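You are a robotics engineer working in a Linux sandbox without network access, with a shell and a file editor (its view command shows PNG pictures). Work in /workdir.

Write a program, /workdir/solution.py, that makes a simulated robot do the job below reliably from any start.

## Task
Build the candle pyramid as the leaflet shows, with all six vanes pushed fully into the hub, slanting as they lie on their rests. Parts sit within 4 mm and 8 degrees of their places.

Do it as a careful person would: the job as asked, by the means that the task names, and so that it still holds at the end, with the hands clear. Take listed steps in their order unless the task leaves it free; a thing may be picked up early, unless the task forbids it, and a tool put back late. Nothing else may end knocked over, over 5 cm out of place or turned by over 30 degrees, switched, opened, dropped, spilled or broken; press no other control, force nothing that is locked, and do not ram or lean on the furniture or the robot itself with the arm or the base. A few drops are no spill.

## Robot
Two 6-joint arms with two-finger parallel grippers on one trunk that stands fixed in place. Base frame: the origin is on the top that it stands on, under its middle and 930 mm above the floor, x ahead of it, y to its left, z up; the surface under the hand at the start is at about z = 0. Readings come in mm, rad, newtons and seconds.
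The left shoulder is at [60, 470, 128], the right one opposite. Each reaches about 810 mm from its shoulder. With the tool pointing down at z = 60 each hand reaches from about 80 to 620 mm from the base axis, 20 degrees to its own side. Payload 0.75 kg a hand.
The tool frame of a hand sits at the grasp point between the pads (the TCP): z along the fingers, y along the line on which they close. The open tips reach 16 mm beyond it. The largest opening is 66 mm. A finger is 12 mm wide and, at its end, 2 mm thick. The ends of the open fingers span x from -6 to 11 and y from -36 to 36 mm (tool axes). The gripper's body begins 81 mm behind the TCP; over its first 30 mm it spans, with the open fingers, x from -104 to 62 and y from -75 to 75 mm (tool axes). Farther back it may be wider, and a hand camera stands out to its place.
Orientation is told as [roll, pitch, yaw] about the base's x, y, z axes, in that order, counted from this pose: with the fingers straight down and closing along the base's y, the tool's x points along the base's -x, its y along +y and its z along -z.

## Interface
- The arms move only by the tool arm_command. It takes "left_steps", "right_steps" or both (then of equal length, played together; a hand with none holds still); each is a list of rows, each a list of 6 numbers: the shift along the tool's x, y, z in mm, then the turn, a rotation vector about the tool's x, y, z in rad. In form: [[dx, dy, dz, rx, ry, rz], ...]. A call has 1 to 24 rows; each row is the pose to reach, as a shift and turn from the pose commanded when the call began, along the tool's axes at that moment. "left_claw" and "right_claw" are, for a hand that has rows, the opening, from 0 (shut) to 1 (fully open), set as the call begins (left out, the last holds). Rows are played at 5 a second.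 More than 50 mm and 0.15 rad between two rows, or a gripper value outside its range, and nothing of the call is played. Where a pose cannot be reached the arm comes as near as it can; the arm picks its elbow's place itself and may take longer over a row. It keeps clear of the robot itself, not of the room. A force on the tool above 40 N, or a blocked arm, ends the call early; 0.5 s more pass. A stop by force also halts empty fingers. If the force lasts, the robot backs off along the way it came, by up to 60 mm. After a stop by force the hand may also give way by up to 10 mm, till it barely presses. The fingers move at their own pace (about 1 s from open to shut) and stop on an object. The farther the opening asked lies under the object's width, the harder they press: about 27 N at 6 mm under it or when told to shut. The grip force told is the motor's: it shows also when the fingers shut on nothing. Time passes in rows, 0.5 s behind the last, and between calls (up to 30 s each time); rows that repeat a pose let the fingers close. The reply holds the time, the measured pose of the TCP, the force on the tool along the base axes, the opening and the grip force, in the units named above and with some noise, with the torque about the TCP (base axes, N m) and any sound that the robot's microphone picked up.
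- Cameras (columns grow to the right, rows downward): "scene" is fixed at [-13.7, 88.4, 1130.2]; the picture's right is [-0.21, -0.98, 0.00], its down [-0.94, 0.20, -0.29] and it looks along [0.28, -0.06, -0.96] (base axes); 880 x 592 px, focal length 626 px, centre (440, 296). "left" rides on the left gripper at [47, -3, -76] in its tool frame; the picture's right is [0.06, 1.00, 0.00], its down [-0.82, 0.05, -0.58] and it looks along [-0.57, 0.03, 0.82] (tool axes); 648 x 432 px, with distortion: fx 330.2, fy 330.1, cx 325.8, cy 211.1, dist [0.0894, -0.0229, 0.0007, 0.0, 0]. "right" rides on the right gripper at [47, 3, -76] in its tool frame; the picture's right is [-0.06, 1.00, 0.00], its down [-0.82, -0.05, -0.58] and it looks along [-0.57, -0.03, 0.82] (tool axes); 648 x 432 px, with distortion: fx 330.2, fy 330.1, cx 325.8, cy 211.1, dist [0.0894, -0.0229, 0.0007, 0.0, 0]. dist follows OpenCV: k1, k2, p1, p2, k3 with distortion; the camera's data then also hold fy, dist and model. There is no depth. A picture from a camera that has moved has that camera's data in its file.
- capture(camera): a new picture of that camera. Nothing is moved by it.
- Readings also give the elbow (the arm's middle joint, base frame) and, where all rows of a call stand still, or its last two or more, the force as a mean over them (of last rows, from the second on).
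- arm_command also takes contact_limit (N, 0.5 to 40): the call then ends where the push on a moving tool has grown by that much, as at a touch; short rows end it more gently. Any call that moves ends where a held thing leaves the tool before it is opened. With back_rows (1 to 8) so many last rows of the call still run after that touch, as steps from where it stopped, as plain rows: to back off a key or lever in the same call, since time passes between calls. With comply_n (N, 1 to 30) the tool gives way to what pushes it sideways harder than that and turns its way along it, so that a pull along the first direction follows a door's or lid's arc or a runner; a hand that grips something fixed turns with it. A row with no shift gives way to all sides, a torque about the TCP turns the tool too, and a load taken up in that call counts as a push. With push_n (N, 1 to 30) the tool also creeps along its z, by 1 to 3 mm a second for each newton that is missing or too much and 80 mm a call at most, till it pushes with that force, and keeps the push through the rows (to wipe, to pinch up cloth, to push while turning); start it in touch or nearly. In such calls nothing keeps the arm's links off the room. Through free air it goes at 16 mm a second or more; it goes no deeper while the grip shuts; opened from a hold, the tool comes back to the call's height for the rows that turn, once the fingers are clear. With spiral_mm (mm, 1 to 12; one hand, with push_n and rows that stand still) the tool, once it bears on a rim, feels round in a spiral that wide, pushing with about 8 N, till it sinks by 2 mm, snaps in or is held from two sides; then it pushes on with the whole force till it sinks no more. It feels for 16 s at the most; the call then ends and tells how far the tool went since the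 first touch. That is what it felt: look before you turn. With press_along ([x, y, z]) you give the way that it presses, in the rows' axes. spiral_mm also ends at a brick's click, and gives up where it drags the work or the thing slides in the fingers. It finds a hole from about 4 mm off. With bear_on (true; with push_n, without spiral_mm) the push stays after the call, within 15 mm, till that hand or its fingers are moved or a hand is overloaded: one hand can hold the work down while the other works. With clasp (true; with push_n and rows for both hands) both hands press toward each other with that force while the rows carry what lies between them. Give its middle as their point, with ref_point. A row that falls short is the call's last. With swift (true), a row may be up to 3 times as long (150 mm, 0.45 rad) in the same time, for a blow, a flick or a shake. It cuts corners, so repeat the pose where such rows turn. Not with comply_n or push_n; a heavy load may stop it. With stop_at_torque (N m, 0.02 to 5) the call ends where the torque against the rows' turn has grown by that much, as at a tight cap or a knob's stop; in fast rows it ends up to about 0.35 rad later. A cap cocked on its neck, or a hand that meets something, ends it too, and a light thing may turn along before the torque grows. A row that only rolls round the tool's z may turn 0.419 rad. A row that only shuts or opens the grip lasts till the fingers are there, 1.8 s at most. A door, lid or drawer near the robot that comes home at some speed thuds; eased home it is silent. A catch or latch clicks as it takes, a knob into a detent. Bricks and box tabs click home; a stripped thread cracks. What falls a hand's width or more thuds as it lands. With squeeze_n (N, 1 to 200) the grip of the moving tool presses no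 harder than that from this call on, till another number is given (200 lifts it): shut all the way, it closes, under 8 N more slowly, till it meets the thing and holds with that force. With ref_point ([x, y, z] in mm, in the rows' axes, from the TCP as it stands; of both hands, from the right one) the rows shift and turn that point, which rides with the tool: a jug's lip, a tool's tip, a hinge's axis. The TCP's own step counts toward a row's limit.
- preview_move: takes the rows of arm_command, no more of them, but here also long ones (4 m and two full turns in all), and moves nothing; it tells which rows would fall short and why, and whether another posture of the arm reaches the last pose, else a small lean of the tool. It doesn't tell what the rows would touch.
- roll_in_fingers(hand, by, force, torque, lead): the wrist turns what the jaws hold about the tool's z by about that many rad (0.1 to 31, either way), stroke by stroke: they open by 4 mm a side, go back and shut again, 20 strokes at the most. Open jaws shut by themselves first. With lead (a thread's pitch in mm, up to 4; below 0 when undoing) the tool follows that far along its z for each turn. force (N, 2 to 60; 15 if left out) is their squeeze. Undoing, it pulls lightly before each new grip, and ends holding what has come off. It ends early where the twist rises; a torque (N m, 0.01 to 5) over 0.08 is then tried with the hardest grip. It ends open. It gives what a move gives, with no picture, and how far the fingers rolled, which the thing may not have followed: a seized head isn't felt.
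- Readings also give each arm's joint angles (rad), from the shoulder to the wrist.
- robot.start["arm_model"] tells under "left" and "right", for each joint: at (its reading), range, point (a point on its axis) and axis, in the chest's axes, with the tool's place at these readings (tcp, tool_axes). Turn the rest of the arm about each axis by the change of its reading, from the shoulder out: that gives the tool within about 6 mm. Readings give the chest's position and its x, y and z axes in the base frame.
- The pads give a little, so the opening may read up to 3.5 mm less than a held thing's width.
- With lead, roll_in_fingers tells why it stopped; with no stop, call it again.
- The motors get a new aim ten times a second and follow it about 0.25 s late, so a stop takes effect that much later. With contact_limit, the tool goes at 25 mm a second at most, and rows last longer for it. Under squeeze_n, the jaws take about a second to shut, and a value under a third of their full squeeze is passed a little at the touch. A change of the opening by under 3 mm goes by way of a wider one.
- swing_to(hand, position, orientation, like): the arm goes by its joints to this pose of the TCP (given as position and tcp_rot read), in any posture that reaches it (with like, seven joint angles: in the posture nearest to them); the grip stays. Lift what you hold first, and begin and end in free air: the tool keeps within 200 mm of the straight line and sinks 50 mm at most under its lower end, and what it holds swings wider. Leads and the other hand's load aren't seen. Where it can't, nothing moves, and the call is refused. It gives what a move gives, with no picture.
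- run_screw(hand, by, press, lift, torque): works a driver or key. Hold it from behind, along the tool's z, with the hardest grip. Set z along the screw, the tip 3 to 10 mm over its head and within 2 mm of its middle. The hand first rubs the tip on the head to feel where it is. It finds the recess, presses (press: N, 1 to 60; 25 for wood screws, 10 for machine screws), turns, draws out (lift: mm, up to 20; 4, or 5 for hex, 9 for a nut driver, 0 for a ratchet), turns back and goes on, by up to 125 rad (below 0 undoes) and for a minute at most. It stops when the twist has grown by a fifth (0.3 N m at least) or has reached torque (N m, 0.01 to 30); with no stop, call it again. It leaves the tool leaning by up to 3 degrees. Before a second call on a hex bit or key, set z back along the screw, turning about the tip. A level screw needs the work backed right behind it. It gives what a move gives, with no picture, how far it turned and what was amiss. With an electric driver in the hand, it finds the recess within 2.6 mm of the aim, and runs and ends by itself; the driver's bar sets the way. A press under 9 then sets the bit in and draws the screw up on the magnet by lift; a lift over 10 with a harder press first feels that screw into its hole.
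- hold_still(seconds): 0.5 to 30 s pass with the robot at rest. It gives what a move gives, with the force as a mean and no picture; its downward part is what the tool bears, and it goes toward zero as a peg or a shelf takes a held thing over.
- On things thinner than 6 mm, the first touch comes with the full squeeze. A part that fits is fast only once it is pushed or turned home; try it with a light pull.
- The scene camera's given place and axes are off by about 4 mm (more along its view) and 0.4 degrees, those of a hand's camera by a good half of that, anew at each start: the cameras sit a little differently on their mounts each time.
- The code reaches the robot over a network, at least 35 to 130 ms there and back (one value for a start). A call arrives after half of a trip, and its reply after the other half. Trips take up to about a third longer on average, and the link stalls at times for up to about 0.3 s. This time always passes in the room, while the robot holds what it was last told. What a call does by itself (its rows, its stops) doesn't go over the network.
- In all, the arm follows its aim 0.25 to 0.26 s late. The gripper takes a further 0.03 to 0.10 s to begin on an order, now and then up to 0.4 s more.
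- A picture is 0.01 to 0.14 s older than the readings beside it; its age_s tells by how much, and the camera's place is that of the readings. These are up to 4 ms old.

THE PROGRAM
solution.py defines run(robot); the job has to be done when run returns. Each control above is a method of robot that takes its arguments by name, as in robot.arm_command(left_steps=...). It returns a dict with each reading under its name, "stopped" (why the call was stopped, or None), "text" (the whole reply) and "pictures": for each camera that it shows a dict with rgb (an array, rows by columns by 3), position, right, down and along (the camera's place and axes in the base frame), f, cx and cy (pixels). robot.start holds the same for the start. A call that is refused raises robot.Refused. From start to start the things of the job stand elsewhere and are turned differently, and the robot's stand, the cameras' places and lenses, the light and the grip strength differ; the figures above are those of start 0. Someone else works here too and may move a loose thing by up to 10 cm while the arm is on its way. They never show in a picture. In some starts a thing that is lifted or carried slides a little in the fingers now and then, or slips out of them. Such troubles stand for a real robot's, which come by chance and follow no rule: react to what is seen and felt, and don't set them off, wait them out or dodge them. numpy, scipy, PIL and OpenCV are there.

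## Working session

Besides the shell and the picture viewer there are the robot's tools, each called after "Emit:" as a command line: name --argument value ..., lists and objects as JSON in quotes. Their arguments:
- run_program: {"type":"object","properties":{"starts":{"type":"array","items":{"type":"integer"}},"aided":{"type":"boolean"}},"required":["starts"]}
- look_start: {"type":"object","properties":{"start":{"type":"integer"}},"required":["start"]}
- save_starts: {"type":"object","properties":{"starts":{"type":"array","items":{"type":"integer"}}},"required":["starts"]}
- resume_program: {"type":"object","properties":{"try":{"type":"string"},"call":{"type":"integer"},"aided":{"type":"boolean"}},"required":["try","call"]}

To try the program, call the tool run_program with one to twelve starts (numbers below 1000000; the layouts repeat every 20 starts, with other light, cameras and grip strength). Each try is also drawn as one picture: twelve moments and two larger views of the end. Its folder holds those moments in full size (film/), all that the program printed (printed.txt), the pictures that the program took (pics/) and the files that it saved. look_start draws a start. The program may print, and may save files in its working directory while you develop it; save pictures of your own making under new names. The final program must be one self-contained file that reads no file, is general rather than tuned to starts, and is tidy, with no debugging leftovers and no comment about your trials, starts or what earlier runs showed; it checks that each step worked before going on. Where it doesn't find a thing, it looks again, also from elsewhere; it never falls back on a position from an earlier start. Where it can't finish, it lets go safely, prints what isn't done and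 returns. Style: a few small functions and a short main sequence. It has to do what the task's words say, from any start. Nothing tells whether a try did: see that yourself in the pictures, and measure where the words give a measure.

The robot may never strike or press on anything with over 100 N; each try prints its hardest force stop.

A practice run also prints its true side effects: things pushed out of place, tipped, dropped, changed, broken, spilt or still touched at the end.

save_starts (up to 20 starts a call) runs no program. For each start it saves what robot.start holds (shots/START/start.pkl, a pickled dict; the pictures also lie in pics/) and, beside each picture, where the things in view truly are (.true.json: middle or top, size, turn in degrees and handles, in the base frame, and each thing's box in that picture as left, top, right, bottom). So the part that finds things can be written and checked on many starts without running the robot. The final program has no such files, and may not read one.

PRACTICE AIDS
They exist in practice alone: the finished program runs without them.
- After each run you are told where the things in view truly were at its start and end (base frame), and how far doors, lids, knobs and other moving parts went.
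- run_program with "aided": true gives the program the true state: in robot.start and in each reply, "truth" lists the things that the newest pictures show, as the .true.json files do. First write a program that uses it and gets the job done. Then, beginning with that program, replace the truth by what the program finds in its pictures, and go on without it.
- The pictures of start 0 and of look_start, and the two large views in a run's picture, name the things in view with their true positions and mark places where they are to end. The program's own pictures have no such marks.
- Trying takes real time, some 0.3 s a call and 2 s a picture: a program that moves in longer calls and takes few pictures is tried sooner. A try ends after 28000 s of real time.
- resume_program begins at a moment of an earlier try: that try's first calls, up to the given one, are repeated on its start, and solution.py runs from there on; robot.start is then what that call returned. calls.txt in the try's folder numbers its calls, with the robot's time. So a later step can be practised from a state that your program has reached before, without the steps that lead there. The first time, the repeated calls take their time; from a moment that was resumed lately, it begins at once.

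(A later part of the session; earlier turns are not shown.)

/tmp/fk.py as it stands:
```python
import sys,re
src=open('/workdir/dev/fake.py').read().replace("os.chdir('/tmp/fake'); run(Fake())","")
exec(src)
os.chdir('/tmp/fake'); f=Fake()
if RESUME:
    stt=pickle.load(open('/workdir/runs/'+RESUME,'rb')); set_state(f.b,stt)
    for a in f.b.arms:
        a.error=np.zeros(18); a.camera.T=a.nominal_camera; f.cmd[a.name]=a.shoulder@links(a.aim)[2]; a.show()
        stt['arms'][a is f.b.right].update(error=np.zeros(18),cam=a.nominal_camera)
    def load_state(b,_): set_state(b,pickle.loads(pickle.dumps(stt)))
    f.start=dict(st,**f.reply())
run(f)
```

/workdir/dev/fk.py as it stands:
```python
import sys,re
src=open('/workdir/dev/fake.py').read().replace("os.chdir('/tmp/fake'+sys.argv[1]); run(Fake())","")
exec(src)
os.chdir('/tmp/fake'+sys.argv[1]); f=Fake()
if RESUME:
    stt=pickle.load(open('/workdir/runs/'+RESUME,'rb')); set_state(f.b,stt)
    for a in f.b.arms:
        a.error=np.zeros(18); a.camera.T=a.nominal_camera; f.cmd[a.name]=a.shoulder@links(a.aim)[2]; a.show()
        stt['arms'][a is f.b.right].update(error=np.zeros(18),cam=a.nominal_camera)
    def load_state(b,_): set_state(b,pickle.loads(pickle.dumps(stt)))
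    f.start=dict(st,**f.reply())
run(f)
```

```bash
cd /workdir; for s in 64 65 68 70 72 73 74 78 79; do W=210 dev/ev.sh 018_start$s | grep -E '####|<[^s]|<sta|> .*> .*> |!|^pre| id' | cut -c1-210; done
```

```text
#### 018_start64
van13 c514 t670: raz90/lean20/dn g6.8 > 14.3! > 12.1 8.2 1.2 0.1 T0.4
van14 c566 t733: raz90/lean20/dn g6.9 > 12.1 12.7 > 12.4 12.0 > 13.1 12.8 > 12.7 8.6 2.5 0.3 T0.3
van15 c639 t811: raz90/lean15/dn g6.8 > 10.8 5.8 3.8 0.1 T0.2 T0.7 T0.5 T0.9 T0.7 T0.4 T-0.3 <The pyramid is built.>
#### 018_start65
hub1 c331 t461: raz-73/lean35/dn <the hub is not as it was seen>
van10 c370 t528: raz90/lean20/dn g6.8 > 12.7 12.7 > 11.9 12.2 > 10.6 3.9 2.5 2.4 0.0 T0.4
van15 c643 t852: raz90/lean20/dn g6.9 > 12.6 12.6 > 12.8 10.3 4.0 0.2 T0.3 T0.1 T0.8 T1.0 T0.6 T0.9 T-0.4 <The pyramid is built.>
#### 018_start68
sin2 c64 t92: lNONE <staging 16 cpu9.4> raz0/lean15/dn g18.7 raz-119/lean36/up g18.9 > 2.6 1.0 1.1 1.0 1.0 1.0 T0.2
cro9 c331 t446: laz-135/lean35/dn g25.1 > 40.0! > 31.9 22.9 12.3 3.9 0.4 T0.4
van10 c404 t537: raz90/lean20/dn g6.9 > 12.3 12.1 > 12.7 12.6 > 12.5 12.7 > 13.4 12.4 > 12.7 12.4 > 12.8 8.8 1.2 0.4 T1.0
van11 c496 t623: raz90/lean20/dn g7.0 > 12.5 12.6 > 12.8 12.9 > 11.6 8.2 6.6 3.2 2.0 -0.1 T0.0
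van14 c667 t813: raz90/lean20/dn g6.9 > 11.9 12.4 > 12.5 12.2 > 12.6 11.9 > 12.2 12.1 > 14.1 > 13.7 > 13.0 12.7 <the vane does not go into its hole>
van14 c737 t874: > 13.3 12.9 > 12.7 13.1 > 13.1 12.4 > 13.4 13.1 > 13.3 13.2 > 13.1 12.7 > 13.1 12.9 <the vane does not go into its hole>
van14 c806 t925: > 13.1 13.3 > 12.8 12.8 > 11.5 7.9 1.1 1.2 0.4 T0.7
van15 c868 t985: raz90/lean20/dn g10.0 > 10.4 3.8 0.1 T0.2 T0.9 T-0.3 T0.7 T1.0 T0.5 T-0.1 <The pyramid is built.>
#### 018_start70
sin2 c65 t95: lNONE <staging 16 cpu12.7> raz-179/lean17/up !75 ["right hand (row 2: the arm would meet the robot's body; short by 4.0 m <the right arm was stopped: a pose was out of reach>
sin3 c76 t128: raz90/lean15/up <the singer is not as it was seen>
sin2 c118 t190: lNONE <staging 16 cpu11.2> raz-178/lean16/up !128 ["right hand (row 3: the arm would meet the robot's body; short by 5.0  <the right arm was stopped: a pose was out of reach>
sin2 c172 t285: lNONE <staging 16 cpu10.2> raz-125/lean19/dn !182 ["right hand (row 8: the arm would meet the robot's body; short by 5.0  <the right arm was stopped: a pose was out of reach>
sin2 c183 t320: lNONE <staging 16 cpu10.6> raz-179/lean16/up !194 ["right hand (row 2: the arm would meet the robot's body; short by 4.0  <the right arm was stopped: a pose was out of reach>
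sin2 c195 t349: lNONE <staging 16 cpu10.2> raz179/lean19/up !206 ["right hand (row 3: the arm would meet the robot's body; short by 7.0  <the right arm was stopped: a pose was out of reach>
sin2 c207 t378: lNONE <staging 16 cpu10.7> raz179/lean19/up !218 ["right hand (row 3: the arm would meet the robot's body; short by 7.0  <the right arm was stopped: a pose was out of reach>
sin2 c219 t408: lNONE <staging 16 cpu10.8> raz179/lean19/up !230 ["right hand (row 3: the arm would meet the robot's body; short by 8.0  <the right arm was stopped: a pose was out of reach>
sin2 c231 t438: lNONE <staging 16 cpu10.8> raz180/lean34/dn g18.5 raz-59/lean24/up g18.5 > 4.0 0.5 T0.2 T0.3 T0.4 T0.4
pil5 c287 t526: laz-165/lean35/dn g18.1 > 9.7 9.7 > 10.1 10.6 > 9.5 9.2 > 5.1 0.4 T0.3
van11 c559 t850: raz90/lean20/dn g6.9 > 12.8 12.7 > 13.8 > 13.6 > 14.3 > 13.5 13.3 > 14.2! > 14.2 <the vane does not go into its hole>
van11 c620 t907: > 12.7 12.7 > 14.2! > 12.4 9.0 4.5 -0.3 T-0.1
van15 c821 t1144: raz90/lean20/dn g7.0 > 12.8 12.5 > 10.7 4.1 -0.1 T0.3 T0.4 T-0.1 T0.1 T0.3 T0.6 T0.3 <The pyramid is built.>
#### 018_start72
cro9 c284 t396: laz-135/lean35/dn <the cross is not as it was seen>
pre10 c398 t543: F8.4 g0.0 F3.0 <a vane is not fully in after a push>
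pre10 c411 t561: F3.3 g0.0 T0.2
pre12 c518 t701: T0.3 T0.7 F5.5 g0.1 T0.3 T0.7 T0.4
van14 c587 t800: raz90/lean20/dn g6.8 > 12.8 12.8 > 13.0 13.2 > 12.6 12.9 > 11.8 8.3 7.2 7.2 6.2 6.4 F5.7
pre14 c656 t864: T0.6 T1.0 T1.0 T0.2 F5.2 g0.0 T0.6 T1.0 T0.8 T0.1 F3.6 <a vane is not fully in after a push>
pre14 c669 t882: T0.6 T1.1 T0.5 T0.3 F3.8 g0.2 T0.6 T0.9 T0.5 T0.2 F1.8 <a vane is not fully in after a push>
pre14 c682 t900: T0.6 T0.4 T0.4 T0.4 F2.0 g0.0 T0.6 T0.3 T0.4 T0.4 T0.4
van15 c708 t940: raz90/lean20/dn g7.2 > 9.3 1.0 T1.0 T-0.0 T0.7 T1.3 T0.6 T0.3 T-0.0 <The pyramid is built.>
#### 018_start73
tur0 c35 t50: <holes tur -1.8> laz157/lean22/dn g5.4 > 7.4 0.6 T0.2
sin3 c64 t94: raz98/lean26/dn g18.8 > 8.7 > 8.6 8.5 > 8.4 8.4 > 5.9 0.3 T0.3
pre10 c420 t545: F5.7 g0.2 T0.4
pre12 c527 t679: T0.2 T0.3 F4.8 g0.0 T0.5 T0.3 T1.3
van14 c599 t778: raz90/lean20/dn g6.8 > 13.7! > 13.1 13.2 > 13.3 13.3 > 12.8 13.1 > 13.2 13.5 > 13.2 13.3 > 13.1 13.2 <the vane does not go into its hole>
van14 c672 t846: > 13.2 12.9 > 13.3 12.9 > 13.0 12.8 > 13.2 13.0 > 13.4 13.2 > 14.5 > 13.3 13.2 <the vane does not go into its hole>
van14 c738 t899: > 13.0 12.6 > 12.5 13.0 > 14.2! > 13.0 12.6 > 12.9 12.2 > 13.3 12.5 > 13.1 13.5 <the vane does not go into its hole>
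van14 c804 t953: <staging aside> <no place to lay the vane down>
pre14 c844 t987: T0.4 T1.6 F2.4 T0.2 F6.3 g0.1 T0.4 T1.6 F2.6 T0.3 F5.7 <a vane is not fully in after a push>
pre14 c857 t1004: T0.4 T2.0 F2.2 T0.5 F6.0 g0.0 T0.4 F2.7 F2.3 T0.5 F4.1 <a vane is not fully in after a push>
pre14 c870 t1022: T0.4 F1.7 F2.0 T0.7 F4.3 g0.0 T0.4 F1.9 F2.1 T0.8 F3.3 <a vane is not fully in after a push>
pre14 c883 t1039: T0.4 F1.4 F2.8 T0.2 F2.9 g0.0 T0.4 T1.3 F2.7 T0.2 T1.3
van15 c909 t1080: raz90/lean20/dn g6.5 > 13.7! > 12.3 12.3 > 12.2 12.4 > 12.2 12.3 > 12.3 9.0 2.4 -0.0 T0.2 T0.1 T0.5 F2.4 T0.8 T1.9 T0.1
pre12 c1018 t1218: T0.4 F1.7 F3.3 T0.7 T1.0 T0.7 g0.0 T0.7 F1.6 F1.9 T0.7 T1.0 T0.9 <a vane is not fully in after a push>
pre12 c1031 t1237: T0.8 F1.8 F2.0 T1.4 T1.1 T0.9 g0.0 T0.6 F1.7 T0.2 T1.2 T1.4 T0.9
rot13 c1057 t1280: T0.9 T0.4 T0.7 T0.8 T1.8 T0.7 g0.0 T0.4 T1.5 T0.7 T1.4 T2.0 T1.5 <swing left 0> T2.1 T2.0 T0.6 T0.9 T1.6 T0.7 <The pyramid is built.>
#### 018_start74
sin2 c65 t94: raz180/lean25/dn <staging 16 cpu10.3> raz180/lean15/dn g18.5 raz119/lean46/up g18.2 > 3.2 1.1 1.7 0.5 T0.2
sin3 c123 t180: lNONE <staging 16 cpu10.8> raz180/lean16/dn g18.6 raz90/lean36/up g18.5 > 3.2 1.3 1.1 0.9 T0.3
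pil5 c216 t323: laz180/lean35/dn g18.7 <the left arm cannot reach>
pil5 c225 t347: <the left arm cannot reach>
pre15 c684 t897: T1.3 T-0.2 T0.2 T0.5 T0.3 F4.2 g0.2 F2.4 T-0.2 T0.5 T0.5 T0.4 F3.2 <a vane is not fully in after a push>
pre15 c697 t914: T1.1 T-0.1 T0.4 T-0.1 T0.4 F3.5 g0.2 T1.2 T-0.1 T-0.1 T-0.1 T0.3 F2.0 <a vane is not fully in after a push>
pre15 c710 t930: T1.4 T-0.1 T-0.1 T0.3 T0.3 T1.8 g0.0 T0.7 T0.0 T-0.1 T0.3 T0.4 T1.1 T0.4 T-0.2 T-0.5 T0.5 T0.5 T1.1 <The pyramid is built.>
#### 018_start78
sin2 c66 t94: raz136/lean36/dn g18.4 > 9.6 > 9.4 > 8.1 0.5 T0.2
pil5 c181 t245: laz60/lean45/dn g18.5 > 10.8 > 9.9 10.4 > 9.3 8.7 > 7.9 3.6 1.8 1.7 3.9 0.4 T0.4
van12 c507 t644: raz90/lean20/dn g7.0 > 13.1 12.8 > 12.9 13.0 > 13.1 10.0 4.1 -0.1 T0.4
van13 c571 t714: raz90/lean20/dn g6.9 > 13.0 12.4 > 13.1 12.8 > 12.3 8.4 1.5 0.5 T0.2
van15 c678 t840: raz90/lean20/dn g6.8 > 10.0 5.7 -0.1 T0.1 T0.1 T1.6 T-0.7 T0.6 T0.9 T-0.3 <The pyramid is built.>
#### 018_start79
sin2 c70 t99: lNONE <staging 16 cpu11.6> laz-178/lean1/dn g18.7 laz-28/lean44/up g18.5 > 9.3 > 4.7 0.5 T0.4
sin4 c180 t262: raz135/lean35/dn g18.7 > 9.7 > 8.6 8.5 > 2.8 -0.0 T0.3 T0.3 T0.2 T0.2
cro9 c364 t498: laz-135/lean35/dn g24.9 > 39.6! > 30.7 20.6 9.3 0.6 T0.1
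van12 c523 t712: raz90/lean20/dn g7.0 > 10.7 2.3 0.7 F2.3 <the vane is not home in its seat>
van15 c663 t896: raz90/lean20/dn g6.7 > 9.8 2.2 0.0 T0.1 T0.4 T1.7 T1.2 T0.7 T1.0 T-0.1 <The pyramid is built.>
```

```bash
cd /workdir; sed -n '/before vane 14 call 599/,/before vane 14 call 738/p' runs/018_start73/printed.txt | sed -e 's/marks.*base [0-9.]*//; s/cpu.*//' | cut -c1-190 | head -42
```

```text
== state before vane 14 call 599 t778
 judged vane False short 222.5 aside 196.0 turned 20.1
 grasp vane right [ -30. -262.   30.] tilt0.0 yaw-90.0 az90 lean20 dn cost 1.3 
 look142 c601 t783 r 1.1mm 0.19d  | vane 0.91/121 d1.3,0.7 [ -30.3 -261.5   28.8] tilt0.6 yaw-90.5 
  gripped 6.8
   run_in 12 miss [-0.7 -0.8 -1.4] aside []
 look143 c611 t798 l 2.3mm 0.27d r 0.3mm 0.09d  | vane 0.83/249 d1.0,2.1 [-21.5 -25.2 197.3] tilt2.9 yaw-129.7 | hub 0.85/146 d0.2,1.6 [  0.9   0.3 166.2] tilt2.9 yaw-128.8 
   run_in 4 miss [ 0.8 -0.2  1.8] aside []
 look144 c614 t801 l 0.5mm 0.06d r 0.8mm 0.10d  | vane 0.87/275 d0.1,0.1 [-14.  -19.9 188.3] tilt2.7 yaw-128.5 | hub 0.83/134 d0.1,0.7 [  0.7   0.2 166.2] tilt3.0 yaw-129.5 
   run_in -3.5 miss [ 0.1 -0.2 -1.5] aside [[ 0. -0.  0.]]
 peek145 c617 t804 | vane 0.75/230 d0.5,0.1 | hub 0.78/134 d3.5,1.4 => short 13.7 aside 4.8 rot [-0.3  5.1  1.3] miss [ 1.7 -1.5  0.1] REJECTED
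 look146 c620 t806 l 0.3mm 0.03d r 0.4mm 0.05d  | vane 0.85/245 d0.4,0.1 [-19.5 -20.9 177.1] tilt3.4 yaw-130.9 | hub 0.82/165 d0.3,1.3 [  0.7   0.6 166.4] tilt2.7 yaw-129.6 
   run_in -3.5 miss [-1.8  1.  -0.1] aside [[-0.2  0.2 -0. ]]
 peek147 c623 t809 | vane 0.76/213 d1.0,0.2 | hub 0.77/149 d3.2,3.2 => short 13.1 aside 1.7 rot [ 0.1  1.5 -1. ] miss [-0.9  0.8 -0. ] 
 peek148 c626 t811 | vane 0.79/229 d0.9,0.3 | hub 0.79/158 d3.8,2.3 => short 13.2 aside 1.2 rot [-0.6 -2.2 -0.5] miss [-0.8  0.6 -0. ] 
 look149 c629 t813 l 0.1mm 0.02d r 0.9mm 0.05d  | vane 0.87/262 d0.0,0.2 [-15.8 -21.9 177. ] tilt2.9 yaw-128.6 | hub 0.77/177 d0.2,1.5 [  0.8   0.4 166.3] tilt2.7 yaw-128.3 
   run_in -3.5 miss [-1.8  0.3  0.3] aside [[ 0.3 -0.2  0. ]]
 peek150 c632 t816 | vane 0.78/230 d0.6,0.2 | hub 0.78/176 d2.3,1.4 => short 13.3 aside 1.8 rot [ 0.3  3.8 -0.9] miss [-0.9  0.7 -0. ] 
 peek151 c635 t818 | vane 0.84/245 d0.6,0.1 | hub 0.75/166 d3.7,1.3 => short 13.3 aside 1.5 rot [ 0.7 -1.3  0.1] miss [-0.7  0.6 -0. ] 
 look152 c638 t820 l 0.1mm 0.01d r 0.9mm 0.09d  | vane 0.86/257 d0.2,0.1 [-15.8 -21.9 176.2] tilt3.0 yaw-127.1 | hub 0.74/175 d0.2,0.9 [  0.7   0.4 166.4] tilt2.9 yaw-128.0 
   run_in -3.5 miss [0.1 0.4 0.7] aside [[-0.  0. -0.]]
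 peek153 c641 t823 | vane 0.76/230 d0.9,0.5 | hub 0.80/156 d3.3,2.0 => short 12.8 aside 0.9 rot [ 0.6  3.2 -1.3] miss [ 0.3 -0.2  0. ] 
 peek154 c644 t824 | vane 0.84/249 d0.6,0.3 | hub 0.83/151 d3.8,1.9 => short 13.1 aside 0.5 rot [ 0.  -1.8  0.1] miss [ 0.2 -0.1  0. ] 
 look155 c647 t826 l 0.1mm 0.01d r 0.6mm 0.03d  | vane 0.89/267 d0.1,0.1 [-15.4 -22.  176.8] tilt2.9 yaw-126.4 | hub 0.80/145 d0.2,0.3 [  0.8   0.5 166.2] tilt2.9 yaw-126.3 
   run_in -3.5 miss [-1.1  0.4  0.7] aside [[-0.6  0.4 -0. ]]
 peek156 c650 t829 | vane 0.79/229 d1.1,0.4 | hub 0.78/154 d3.1,2.1 => short 13.2 aside 1.7 rot [ 0.1  2.6 -0.4] miss [-0.7  0.5 -0. ] 
 peek157 c653 t831 | vane 0.85/251 d1.2,0.3 | hub 0.81/158 d3.6,1.0 => short 13.5 aside 1.0 rot [-0.3 -0.8 -0.4] miss [-0.5  0.4 -0. ] 
 look158 c656 t832 l 0.1mm 0.00d r 0.9mm 0.07d  | vane 0.86/256 d0.1,0.1 [-15.4 -21.3 177. ] tilt3.0 yaw-125.1 | hub 0.80/163 d0.2,1.1 [  1.1   0.5 166.2] tilt3.0 yaw-124.4 
   run_in -3.5 miss [-0.4 -0.6  0.5] aside [[ 0.8 -0.6  0. ]]
 peek159 c659 t836 | vane 0.84/254 d1.0,0.3 | hub 0.80/161 d2.7,2.7 => short 13.2 aside 1.1 rot [ 0.7  2.2 -0.4] miss [ 0.5 -0.3  0. ] 
 peek160 c662 t837 | vane 0.86/255 d0.9,0.4 | hub 0.79/149 d4.2,2.2 => short 13.3 aside 0.9 rot [ 0.3 -2.  -0.6] miss [ 0.5 -0.3  0. ] 
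 look161 c665 t839 l 0.0mm 0.01d r 1.1mm 0.09d  | vane 0.88/264 d0.4,0.4 [-14.2 -23.3 176.6] tilt3.4 yaw-123.3 | hub 0.79/159 d0.1,0.9 [  1.1   0.4 166.3] tilt3.3 yaw-124.0 
   run_in -3.5 miss [-1.4  0.1  0.7] aside [[-0.6  0.4 -0. ]]
 peek162 c668 t842 | vane 0.83/244 d1.0,0.3 | hub 0.81/157 d2.8,1.6 => short 13.1 aside 1.2 rot [0.2 3.2 0. ] miss [-0.2  0.2 -0. ] 
 peek163 c671 t844 | vane 0.88/262 d0.9,0.2 | hub 0.75/147 d3.8,2.3 => short 13.2 aside 0.9 rot [ 0.8 -1.7 -1.2] miss [-0.4  0.3 -0. ] 
Setback: the vane does not go into its hole
== state before vane 14 call 672 t846
   run_in 12 miss [ 0.4 -0.   0.2] aside []
 look164 c677 t851 l 1.2mm 0.36d r 0.7mm 0.10d  | vane 0.70/172 d0.4,0.0 [-17.3 -27.6 197.2] tilt4.6 yaw-122.1 | hub 0.80/114 d0.3,2.3 [  0.9   0.6 166.3] tilt2.9 yaw-120.4 
   run_in 4 miss [-0.  -1.4 -1.8] aside []
 look165 c680 t854 l 1.3mm 0.44d r 0.8mm 0.03d  | vane 0.72/189 d0.3,0.1 [-12.4 -23.2 184. ] tilt4.9 yaw-120.3 | hub 0.82/119 d0.1,0.3 [  0.9   0.8 166.3] tilt2.7 yaw-120.4 
   run_in -3.5 miss [0.  0.4 1.6] aside [[ 0. -0.  0.]]
```

```bash
cd /workdir; ls; wc -l src/*.py dev/*.py; cat dev/mk.sh dev/dry.sh dev/ev.sh
```

```text
__pycache__
bak
dev
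pics
runs
shots
solution.py
src
start0
    89 src/a_geom.py
   197 src/b_shape.py
   153 src/c_model.py
   272 src/d_fit.py
   207 src/e_arm.py
   120 src/f_parts.py
   219 src/g_bench.py
   272 src/h_plan.py
   281 src/i_hands.py
   243 src/j_job.py
     8 dev/a_ctl.py
    13 dev/base0.py
   117 dev/debug.py
     4 dev/dump.py
     3 dev/dv.py
    25 dev/e_ctl.py
    28 dev/e_fric.py
     5 dev/ed.py
    78 dev/fake.py
    12 dev/fk.py
    20 dev/kin0.py
    13 dev/land.py
    12 dev/lay.py
    14 dev/mont.py
    13 dev/moved.py
    34 dev/p1.py
     1 dev/params.py
    38 dev/plan.py
    16 dev/plot.py
    56 dev/pmodel.py
    41 dev/prof.py
    20 dev/replay.py
    11 dev/state.py
    23 dev/t1.py
    15 dev/t10.py
    18 dev/t11.py
    18 dev/t12.py
    24 dev/t13.py
    23 dev/t14.py
    23 dev/t2.py
    38 dev/t3.py
    12 dev/t4.py
    13 dev/t5.py
    26 dev/t6.py
    18 dev/t7.py
    14 dev/t8.py
    22 dev/t9.py
    18 dev/tools.py
    47 dev/x1.py
    62 dev/x2.py
    10 dev/x_early.py
     6 dev/x_move.py
  3065 total
#!/bin/sh
# mk.sh [resume-state] [extra file]: solution.py with development hooks
cd /workdir; (cat src/[a-y]_*.py dev/tools.py dev/state.py; echo "RESUME='$1'"; cat dev/debug.py $2) > solution.py; python3 -m py_compile solution.py
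#!/bin/sh
# dry.sh SECONDS START : dry run of solution.py on the stand-in
cd /workdir; mkdir -p runs/fake$2; OMP_NUM_THREADS=1 timeout $1 python3 -u dev/fk.py $2 > runs/fake$2/printed.txt 2>&1; dev/ev.sh fake$2; tail -4 runs/fake$2/printed.txt | cut -c1-200
#!/bin/sh
# ev.sh RUN : one line per part, with setbacks and notes
python3 - "$@" <<'P'
import sys,re
for run in sys.argv[1:]:
    print('####',run); out=''; last=None
    for l in open(f'/workdir/runs/{run}/printed.txt'):
        l=l.strip(); m=re.match(r'== state before (\w+) (\d+) call (\d+) t(\d+)',l)
        if m: out+='\n%s%s c%s t%s:'%(m[1][:3],m[2],m[3],m[4])
        elif l.startswith('grasp'): w=l.split(); out+=' '+w[2][0]+('NONE' if 'None' in l else '/'.join(re.findall(r'az\S+|lean\S+| up | dn ',l)).replace(' ',''))
        elif l.startswith('gripped'): out+=' g'+l.split()[1]
        elif l.startswith('peek'): out+=' '+re.search(r'short (\S+)',l)[1]+('!' if 'REJ' in l else '')
        elif l.startswith('run_in -'): out+=' >'
        elif l.startswith('judged'): w=l.split(); out+='' if float(w[6])>30 else ' %s%s'%(w[2][0],w[4])
        elif l.startswith('!'): out+=' !'+re.sub(r"arm_command (None )?|call |out of reach, approached as far as the arm can: row \d+ |\(1 is at the shoulder\)",'',l[2:])[:75]
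        elif l.startswith(('Setback','Stopped','Not in','The pyr','While','swing','staging','holes')): out+=' <'+l.replace('Setback: ','')[:50]+'>'
        elif l.startswith('identify') and 'False' in l: out+=' idF'
    seen=None
    for l in out.split('\n'):
        if l!=seen: print(l[:int(__import__('os').environ.get('W',420))])
        seen=l
P
```

```bash
cd /workdir; cat src/i_hands.py
```

```text
# ---------------------------------------------------------------- finding a part and taking it

SURVEY = ((0, 150, 350, 60, 60), (60, 200, 300, 55, 0), (0, 80, 280, 40, 80), (-60, 220, 300, 60, 130),
          (30, 260, 300, 75, 50))           # x, y, distance, dip and azimuth of views of the left half


def look_around(bench, arm, views, done=lambda: False):
    """Look over the arm's half of the table and note the lost parts that show."""
    for x, y, distance, dip, azimuth in views:
        if done():
            break
        with contextlib.suppress(Failed):
            points = np.array([[x, y * arm.side, 30.0]])
            go(bench, arm, viewpoint(bench, arm, points, distance, dip, rad(-arm.side * azimuth)))
            spot_lost(bench, look(bench, [arm]).views[0])
    park(bench, arm)


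def search(bench, part):
    """Look for a lost part with the scene camera, then with each hand."""
    for arm in bench.arms:
        park(bench, arm)
    spot_lost(bench, scene_view(bench))
    for arm in bench.arms:
        if not part.found:
            look_around(bench, arm, SURVEY, lambda: part.found)
    if not part.found:
        raise Failed(f'the {part.kind.name} was not found')


def examine(bench, part):
    """Look at a roughly known part from close by, and from a second side if need be; returns the views."""
    arm, views, azimuth = bench.left if part.middle()[1] > 60 else bench.right, [], None
    for dip in (60, 50):
        points = part.middle() + np.array([0 * Z, 12 * X, -12 * X, 12 * Y, -12 * Y])
        go(bench, arm, viewpoint(bench, arm, points, 140 + 1.6 * part.kind.radius, dip, across=azimuth))
        views += look(bench, [arm]).views
        azimuth = heading(views[-1].world()[:3, 2])
        if identify(bench, views, part):
            if part is bench.turntable:
                find_turn(bench, part, views)
            return views
        part.found = True
    part.lose()
    raise Failed(f'the {part.kind.name} is not where it was seen')


def close_in(arm, T):
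    """Take the open fingers to a grasp, making up for what the arm falls short by."""
    nudge = np.zeros(3)
    for back, tolerance in ((14, 0), (0, 1.8), (0, 2.2), (0, 0)):
        arm.move(shifted(backed(T, back), nudge), 8.0)
        miss = apply(arm.tool(), PAD) - apply(backed(T, back), PAD)
        if norm(miss) < tolerance:
            break
        nudge -= 0.7 * miss


def take_hold(bench, arm, part, grip, views=()):
    """Shut the fingers on a part, after a last look that it is still there."""
    go(bench, arm, backed(part.world() @ grip, 55))
    part.sure = False
    if not borne_out(look(bench, [arm], {part: part.spread(2.5, 4)}, views), part):
        raise Failed(f'the {part.kind.name} is not as it was seen')
    arm.grip(reach_for(bench, arm, part, part.world() @ grip)[1])
    close_in(arm, part.world() @ grip)
    arm.grip(0)
    width = arm.width
    if abs(width + 1.3 - part.kind.width) > 3.5:
        let_go(arm, part)
        raise Failed(f'the fingers shut to {width:.1f} mm on the {part.kind.name}')
    part.ride(arm.hand)
    part.T[1, 3] -= apply(part.T, apply(grip, PAD))[1]
    arm.held, part.fitted = part, False


def lift(arm):
    axis = arm.held.world()[:3, 2]
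    arm.move(shifted(arm.tool(), 18 * (axis if axis[2] > 0.85 else Z) + 17 * Z), 12.0)


def let_go(arm, part):
    """Ease the arm, open the fingers and draw them back."""
    arm.ease()
    if arm.held:
        part.ride(None)
    arm.held = None
    arm.grip(max(part.kind.width + 12, 30))
    arm.move(backed(arm.tool(), 45), 20.0)
    arm.grip(FULL_OPENING)


def lay_down(bench, arm, place):
    part = arm.held
    seat, _ = choose_place(bench, arm, part, inv(part.T), place, arm.q, {})
    if seat is None:
        raise Failed(f'no place to lay the {part.kind.name} down')
    go(bench, arm, place.short_of(seat, 32) @ inv(part.T))
    look(bench, [arm], {part: part.spread(2, 4)})
    close_in(arm, place.short_of(seat, 0.5) @ inv(part.T))
    let_go(arm, part)


def put_aside(bench, arm):
    part = arm.held
    lay_down(bench, arm, Place(bench.mat, resting_poses(bench, part), 0, -part.lying[2]))
    part.sure = False


def pick(bench, part, place, arms, views):
    """Grip the part with the hand that can best put it in its place, laying it down once if it lies awkwardly."""
    part.lying = rot(np.pi / 2 * Y) if part.kind is PILLAR and part.T[2, 2] > 0.5 else part.world()[:3, :3]
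    cost, arm, grip = best_grasp(bench, part, place, arms)
    stage = staging(bench, part, place, arms) if cost > AWKWARD and part.parent is None else None
    _, helper, first_grip = best_grasp(bench, part, stage, bench.arms) if stage else (None, None, None)
    if first_grip is not None:
        take_hold(bench, helper, part, first_grip, views)
        lift(helper)
        lay_down(bench, helper, stage)
        views = examine(bench, part)
        cost, arm, grip = best_grasp(bench, part, place, arms)
    if grip is None:
        raise Failed(f'no grasp for the {part.kind.name}')
    take_hold(bench, arm, part, grip, views)
    return arm


# ---------------------------------------------------------------- putting a part in

HOME = 1.0          # a part counts as home when it is seen to be no more than this short of its seat


class Insertion:
    """One hand puts its part in a place while the other hand's camera watches from the side."""

    stroke, patience = 5.0, 4       # how far the first stroke goes in; how often a part that sticks is pushed again

    def __init__(self, bench, arm, place):
        self.bench, self.arm, self.part, self.place = bench, arm, arm.held, place
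        self.seat, _ = choose_place(bench, arm, self.part, inv(self.part.T), place, arm.q, {})
        if self.seat is None:
            raise Failed(f'no way to put the {self.part.kind.name} in')
        self.nudge = np.zeros(3)

    def lead(self, distance):
        """The part's pose on its way in, with its tip this far in front of the hole."""
        return self.place.short_of(self.seat, self.place.depth + distance)

    def across(self, v):
        """What of a shift misses the hole."""
        return v * [1, 1, 0]

    def tool_for(self, T):
        return shifted(T, self.nudge) @ inv(self.part.T)

    def move_to(self, short, pace=3.0):
        self.arm.move(self.tool_for(self.place.short_of(self.seat, short)), pace)

    def doubts(self, shift, tilt, sway):
        part, holder = self.part, self.place.holder
        doubts = {part: part.spread(shift, tilt, apply(inv(part.T), PAD) if self.arm.held else None)}
        if isinstance(holder, Part):
            doubts[holder] = holder.spread(sway, [1.5, 1.5, 5])
        return doubts

    def seen(self, fit):
        return borne_out(fit, self.part) and (self.place.holder is self.bench.base or borne_out(fit, self.place.holder))

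    def measure(self, shift, tilt):
        """See how the part sits in the fingers, and how its holder stands."""
        for widen in (1, 3):
            before = self.part.T
            fit = look(self.bench, self.bench.arms, self.doubts(shift * widen, tilt * widen, 0.8))
            seen = self.seen(fit)
            if self.part.kind is SINGER or self.part.kind is VANE and not seen:
                find_turn(self.bench, self.place.holder, fit.views)
            if seen:
                return
            self.part.T = before
        raise Failed(f'the {self.part.kind.name} was not seen in front of its hole')

    def depth_check(self):
        """See how far the part is short of its seat, and off its hole, while it presses on a holder that may give way."""
        holder, rest = self.place.holder, self.place.holder.T
        seen = self.seen(peek(self.bench, self.doubts(0.8, 1.5, 3.0)))
        short, aside, _ = self.place.shortfall(self.seat, self.part)
        miss = self.across(self.part.world()[:3, 3] - self.lead(0)[:3, 3])
        holder.T = rest @ turn(seen * offset(rest, holder.T)[5] * Z)
        return short if seen and aside < 3.5 else np.inf, seen * miss

    def run_in(self, distance, aside=0.0):
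        """Run up to this distance from the hole; in free air, learn from the miss."""
        goal = shifted(self.lead(distance), aside)
        self.arm.run_up(self.tool_for(goal), unit(self.lead(0)[:3, 3] - self.lead(1)[:3, 3]))
        if distance > 0:
            self.nudge -= 0.5 * (self.part.world()[:3, 3] - goal[:3, 3])

    def push_on(self, short):
        """Push in steps while the part gives, easing off where it sticks; returns the least shortfall seen."""
        depth, stalls = self.place.depth, 0
        while HOME < short < depth - 0.3 and stalls < self.patience:
            self.move_to(max(short - (8 if short < depth - 3 else 4.5), -2))
            before, short = short, min(short, self.depth_check()[0])
            if short > depth - 3:
                break
            if short > before - 1:
                stalls += 1
                self.move_to(short + 0.5)
        return short

    def enter(self):
        """Stroke the tip into the hole, trying round the aim after a miss; returns how far it stays short."""
        go(self.bench, self.arm, self.tool_for(self.lead(32)))
        self.run_in(12)
        self.measure(2, 4)
        self.run_in(4)
        for attempt in range(7):
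            self.measure(1, 2)
            aside = self.across(min(0.25 * attempt, 1) * level(2.4 * attempt))
            self.run_in(-self.stroke, aside)
            short, miss = self.depth_check()
            short = self.push_on(short)
            if short < self.place.depth - 5.5:
                return short
            self.nudge -= 0.5 * (miss - aside)
            self.move_to(self.place.depth + 7, 8.0)
        raise Failed(f'the {self.part.kind.name} does not go into its hole')

    def run(self):
        """Put the part in, let go, and see that it stays in its hole."""
        part, place = self.part, self.place
        home = self.tool_for(place.poses[self.seat])
        points = np.array([place.short_of(self.seat, place.depth + distance)[:3, 3] for distance in (1, 10, 25, 40)])
        watch(self.bench, self.arm, [home, backed(home, 45), self.tool_for(self.lead(35))], points, part.kind.width + 12)
        inside = place.entered(part) is not None
        short = self.push_on(place.shortfall(self.seat, part)[0]) if inside else self.enter()
        let_go(self.arm, part)
        part.T = place.short_of(self.seat, short)
        part.sure = borne_out(look(self.bench, self.bench.arms, self.doubts(1.5, 3, 1.0)), part)
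        if not judge(part, place) and part.parent is not self.bench.hub:
            raise Failed(f'the {part.kind.name} is not home in its seat')


class ShaftInsertion(Insertion):
    """The cross and the hub go over the tip of the shaft, which leans a little."""

    def lead(self, distance):
        lean = apply(self.bench.turntable.world(), SHAFT_LENGTH * Z) - self.bench.base.T[:3, 3]
        return shifted(super().lead(distance), self.across(lean))

    def doubts(self, shift, tilt, sway):
        turntable = self.bench.turntable
        return {**super().doubts(shift, tilt, sway), turntable: turntable.spread(0.2, [0.8, 0.8, 5], 0 * Z)}


class VaneInsertion(Insertion):
    """A socket has no chamfer: the stem comes in from above at a slant, so that its lower edge drops in first."""

    stroke, patience = 3.5, 2

    def lead(self, distance):
        return super().lead(distance) @ pose((1.3 * distance + 3) * Z, rot(rad(5) * Y))

    def across(self, v):
        side = self.place.poses[self.seat][:3, 1]
        return side * (v @ side)


def judge(part, place):
    """Note whether a part that has been let go sits in its hole, and whether it is home or still is."""
    seat = place.entered(part) if part.sure else None
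    part.ride(None if seat is None else place.holder)
    slack = min(0.3 + part.setbacks / 3, 1) if part.kind is VANE and not part.fitted else 1.2
    part.fitted = False
    if seat is not None:
        short = place.shortfall(seat, part)[0]
        part.T[:3, 3] = apply(place.seats[seat], -short * place.way)
        part.fitted = short < HOME + slack
    return part.fitted
```

```bash
cd /workdir; cat src/j_job.py
```

```text
# ---------------------------------------------------------------- the job

SOCKETS = [T @ pose([HUB_FLAT - SOCKET_DEPTH, 0, SOCKET_HEIGHT]) for T in turned_about(pose(), 6)]


def survey(bench):
    """Find the mat and the loose parts, and learn where the hands truly are."""
    find_mat(bench)
    for arm in bench.arms:
        park(bench, arm)
    find_mat(bench)
    spot_lost(bench, scene_view(bench))
    for arm in bench.arms:
        calibrate_camera(bench.robot, arm)
        look_around(bench, arm, SURVEY)


def turn_to_face(bench, direction):
    """The turn of the hub that brings a direction round to where the right arm puts vanes in best."""
    shoulder = (bench.stand.T @ bench.right.shoulder)[:3, 3] - bench.base.T[:3, 3]
    return wrap(heading(shoulder) - rad(8) - heading(direction))


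def facing_costs(bench, poses, holes):
    """A cost for how far from the right arm the nearest of so many holes round each pose faces."""
    return np.array([(wrap(turn_to_face(bench, T[:3, 0]), 2 * np.pi / holes) / 0.35) ** 2 for T in poses])


def place_for(bench, part):
    base, turntable, hub = bench.base, bench.turntable, bench.hub
    others = [p for p in bench.parts if p.kind is part.kind and p is not part]
    if part.kind is TURNTABLE:
        seats = turned_about(pose(SHAFT_FOOT * Z), 24)
        return Place(base, seats, BEARING_TOP - SHAFT_FOOT, costs=facing_costs(bench, seats, 3))
    if part.kind is SINGER:
        holes = free_seats(turntable, [pose(hole - SINGER_PEG * Z) for hole in SINGER_HOLES], others)
        seats = [T for hole in holes for T in turned_about(hole, 24)]
        return Place(turntable, seats, SINGER_PEG)
    if part.kind is PILLAR:
        holes = free_seats(base, [pose(hole + PILLAR_FOOT * Z) for hole in PILLAR_HOLES], others)
        seats = [T for hole in holes for T in turned_about(hole, 24)]
        return Place(base, seats, PILLAR_PEG, costs=np.repeat(np.arange(len(holes)) * 3.0, 24))
    if part.kind is CROSS:
        seats = turned_about(pose(CROSS_FOOT * Z, rot(np.pi / 4 * Z)), 4)
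        return Place(base, seats, SHAFT_FOOT + SHAFT_LENGTH - CROSS_FOOT)
    if part.kind is HUB:
        seats = turned_about(pose(HUB_FOOT * Z), 24)
        return Place(base, seats, SHAFT_FOOT + SHAFT_LENGTH - HUB_FOOT, costs=facing_costs(bench, seats, 6))
    seats = free_seats(hub, SOCKETS, others)
    return Place(hub, seats, SOCKET_DEPTH, -X, facing_costs(bench, hub.world() @ seats, 1))


def fit_part(bench, part):
    """Find a part, grip it and put it in; one that sits in its hole already is only pushed home."""
    arm, views = next((arm for arm in bench.arms if arm.held is part), None), []
    if arm and part.setbacks % 3 == 0:
        put_aside(bench, arm)
        arm = None
    if not arm and part.kind is SINGER:
        find_turn(bench, bench.turntable, [scene_view(bench)] + look(bench, bench.arms).views)
    if not part.found:
        search(bench, part)
    if not arm and not part.sure:
        views = examine(bench, part)
    at_hub = part.kind is VANE and not arm and norm(part.world()[:3, 3] - bench.hub.middle()) < HUB_FLAT + 3
    if at_hub:
        find_turn(bench, bench.hub, views)
    place = place_for(bench, part)
    seat = place.entered(part)
    if seat is not None:
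        place = place.only(seat)
    if not arm:
        if judge(part, place) or part.parent is bench.hub:
            return
        if at_hub:
            part.sure = False
            raise Failed('a vane is at the hub but in no free socket')
        arm = pick(bench, part, place, [bench.right] if part.kind is VANE else bench.arms, views)
        if seat is None:
            lift(arm)
    {VANE: VaneInsertion, CROSS: ShaftInsertion, HUB: ShaftInsertion}.get(part.kind, Insertion)(bench, arm, place).run()


def play(part):
    """How far a part may have shifted in its hole."""
    if part.kind is not VANE:
        return part.spread([0.4, 0.4, 2], 1.5, 0 * Z)
    return part.spread([2, 0.4, 0.4], 1.5, 0 * Z) if part.fitted else part.spread([3.5, 0.4, 0.4], [1.5, 4, 2], 0 * Z)


def recheck(bench, group):
    """Look with both hands whether these parts, all in their holes on one holder, are home."""
    holder, before = group[0].parent, [p.T for p in group]
    doubts = {holder: holder.spread(1, [2, 2, 6])} if isinstance(holder, Part) else {}
    doubts.update({p: play(p) for p in group})
    fit = look(bench, bench.arms, doubts)
    if holder in doubts and fit.support(*group)[0] < 0.5:
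        for part, T in zip(group, before):
            part.T = T
        find_turn(bench, holder, fit.views)
        fit = look(bench, bench.arms, doubts)
    for part, T in zip(group, before):
        part.sure = not missing(fit, part)
        if part.sure and not borne_out(fit, part):
            part.T = T
        judge(part, place_for(bench, part))


def inspect(bench, group):
    """See that none of a group's parts has been shifted while the others went in."""
    points = np.array([p.middle() for p in group])
    for arm in bench.arms:
        others = ghost(bench.other(arm), bench.other(arm).tool())
        go(bench, arm, viewpoint(bench, arm, points, 260, 55, avoid=others))
    recheck(bench, group)


def hover(bench, vane, poses):
    """Bring the right hand over the first of the poses, see how the vane stands, and shut the fingers."""
    arm = bench.right
    points = apply(vane.world(), np.outer([16, 30, 50], X))
    watch(bench, arm, [*poses, *(backed(T, 45) for T in poses)], points, FULL_OPENING)
    go(bench, arm, backed(poses[0], 50))
    recheck(bench, bench.riders(bench.hub)[1:])
    if vane.parent is not bench.hub:
        raise Failed('a vane was not seen in its socket')
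    arm.grip(0)


def withdraw(bench, T):
    bench.right.move(T, 8.0)
    bench.right.move(backed(T, 50), 20.0)
    bench.right.grip(FULL_OPENING)
    recheck(bench, bench.riders(bench.hub)[1:])


def facing(bench, vane, angle=0.0):
    """Level axes at the foot of the shaft, with x so far round from the vane."""
    return shifted(turn((heading(vane.world()[:3, 0]) + angle) * Z), bench.base.T[:3, 3])


def press_home(bench, vane):
    """Push a vane in with a finger at its outer end, lifting that end on the way lest the stem jam."""
    def stroke():
        x, _, z = apply(inv(facing(bench, vane)) @ vane.world(), VANE_LENGTH * X)
        home, high = apply(SOCKETS[0], VANE_LENGTH * X)[0], max(z + 6, HUB_FOOT + SOCKET_HEIGHT)
        return [facing(bench, vane) @ pose([out, 0, up], tool_axes(180, 35)) @ pose([9, 0, 4])
                for out, up in ((x + 20, z - 2), (x + 3, z - 1), (home - 4, high), (home + 20, high))]

    hover(bench, vane, stroke())
    start, touch, end, clear = stroke()
    for T, pace in ((start, 12.0), (touch, 6.0), (end, 4.0)):
        bench.right.move(T, pace)
    vane.T = min(SOCKETS, key=lambda T: norm(offset(T, vane.T)[3:])) @ turn(rad(3) * Y)
    withdraw(bench, clear)
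    if not vane.fitted:
        raise Failed('a vane is not fully in after a push')


def turn_rotor(bench, vane):
    """Turn the hub with a fingertip at the side of a vane, till the next socket faces the right arm."""
    def finger(angle):
        return facing(bench, vane, angle) @ grasp([88, 0, HUB_FOOT], 180, 20, 0, 0)

    def arc():
        angle = turn_to_face(bench, vane.world()[:3, 0]) - np.pi / 3
        return angle, [finger(a) for a in np.linspace(rad(33), angle + rad(14.5), 9)]

    hover(bench, vane, arc()[1][::4])
    angle, poses = arc()
    bench.right.move(poses[0], 12.0)
    bench.right.follow(bench.right.reach(poses), 5.0)
    bench.hub.T = turn(angle * Z) @ bench.hub.T
    withdraw(bench, finger(rad(25)))
    if facing_vane(bench) is vane:
        raise Failed('the hub did not turn')


def facing_vane(bench):
    """The vane, if any, in the socket that faces the right arm."""
    socket = min(bench.hub.world() @ SOCKETS, key=lambda T: abs(turn_to_face(bench, T[:3, 0])))
    return next((p for p in bench.riders(bench.hub)[1:] if p.world()[:3, 0] @ socket[:3, 0] > 0.9), None)


def next_step(bench, group):
    """What to do next, and with which part: one in hand or in doubt comes first, a lying one before the others."""
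    loose = [p for p in group if not p.fitted and p.parent is not bench.hub]
    urgent = [p for p in loose if p.parent or p.found and not p.sure]
    vane = facing_vane(bench) if group is bench.vanes else None
    if not urgent and vane:
        return turn_rotor if vane.fitted else press_home, vane
    held = [arm.held for arm in bench.arms if arm.held]
    return fit_part, min(held or urgent or loose, key=lambda p: (p.setbacks, not p.found, p.world()[2, 2] > 0.5))


def fit_group(bench, group):
    for _ in range(6 * len(group) + 4):
        if all(p.fitted for p in group):
            return
        act, part = next_step(bench, group)
        try:
            act(bench, part)
            for arm in bench.arms:
                arm.mishaps.clear()
            if len(group) > 1 and all(p.fitted for p in group):
                inspect(bench, group)
        except Failed as problem:
            print('Setback:', problem)
            part.setbacks += 1
            for arm in bench.arms:
                arm.mishaps.append(arm.q)
    if not all(p.fitted for p in group):
        raise Failed(f'the {group[0].kind.name} step could not be finished')


def build(bench):
    for group in ([bench.turntable], bench.singers, bench.pillars, [bench.cross], [bench.hub], bench.vanes):
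        fit_group(bench, group)


def finish(bench):
    """Lay down what is still held, take the hands clear and say what is not done."""
    for arm in bench.arms:
        try:
            if arm.held:
                put_aside(bench, arm)
            park(bench, arm)
        except Failed as problem:
            print('While clearing the hands:', problem)
    missing = collections.Counter(p.kind.name for p in bench.parts if not p.fitted)
    print('Not in place: ' + ', '.join(f'{n} x {name}' for name, n in missing.items()) if missing else 'The pyramid is built.')


def run(robot):
    bench = Bench(robot)
    try:
        survey(bench)
        build(bench)
    except Failed as problem:
        print('Stopped:', problem)
    finish(bench)
```

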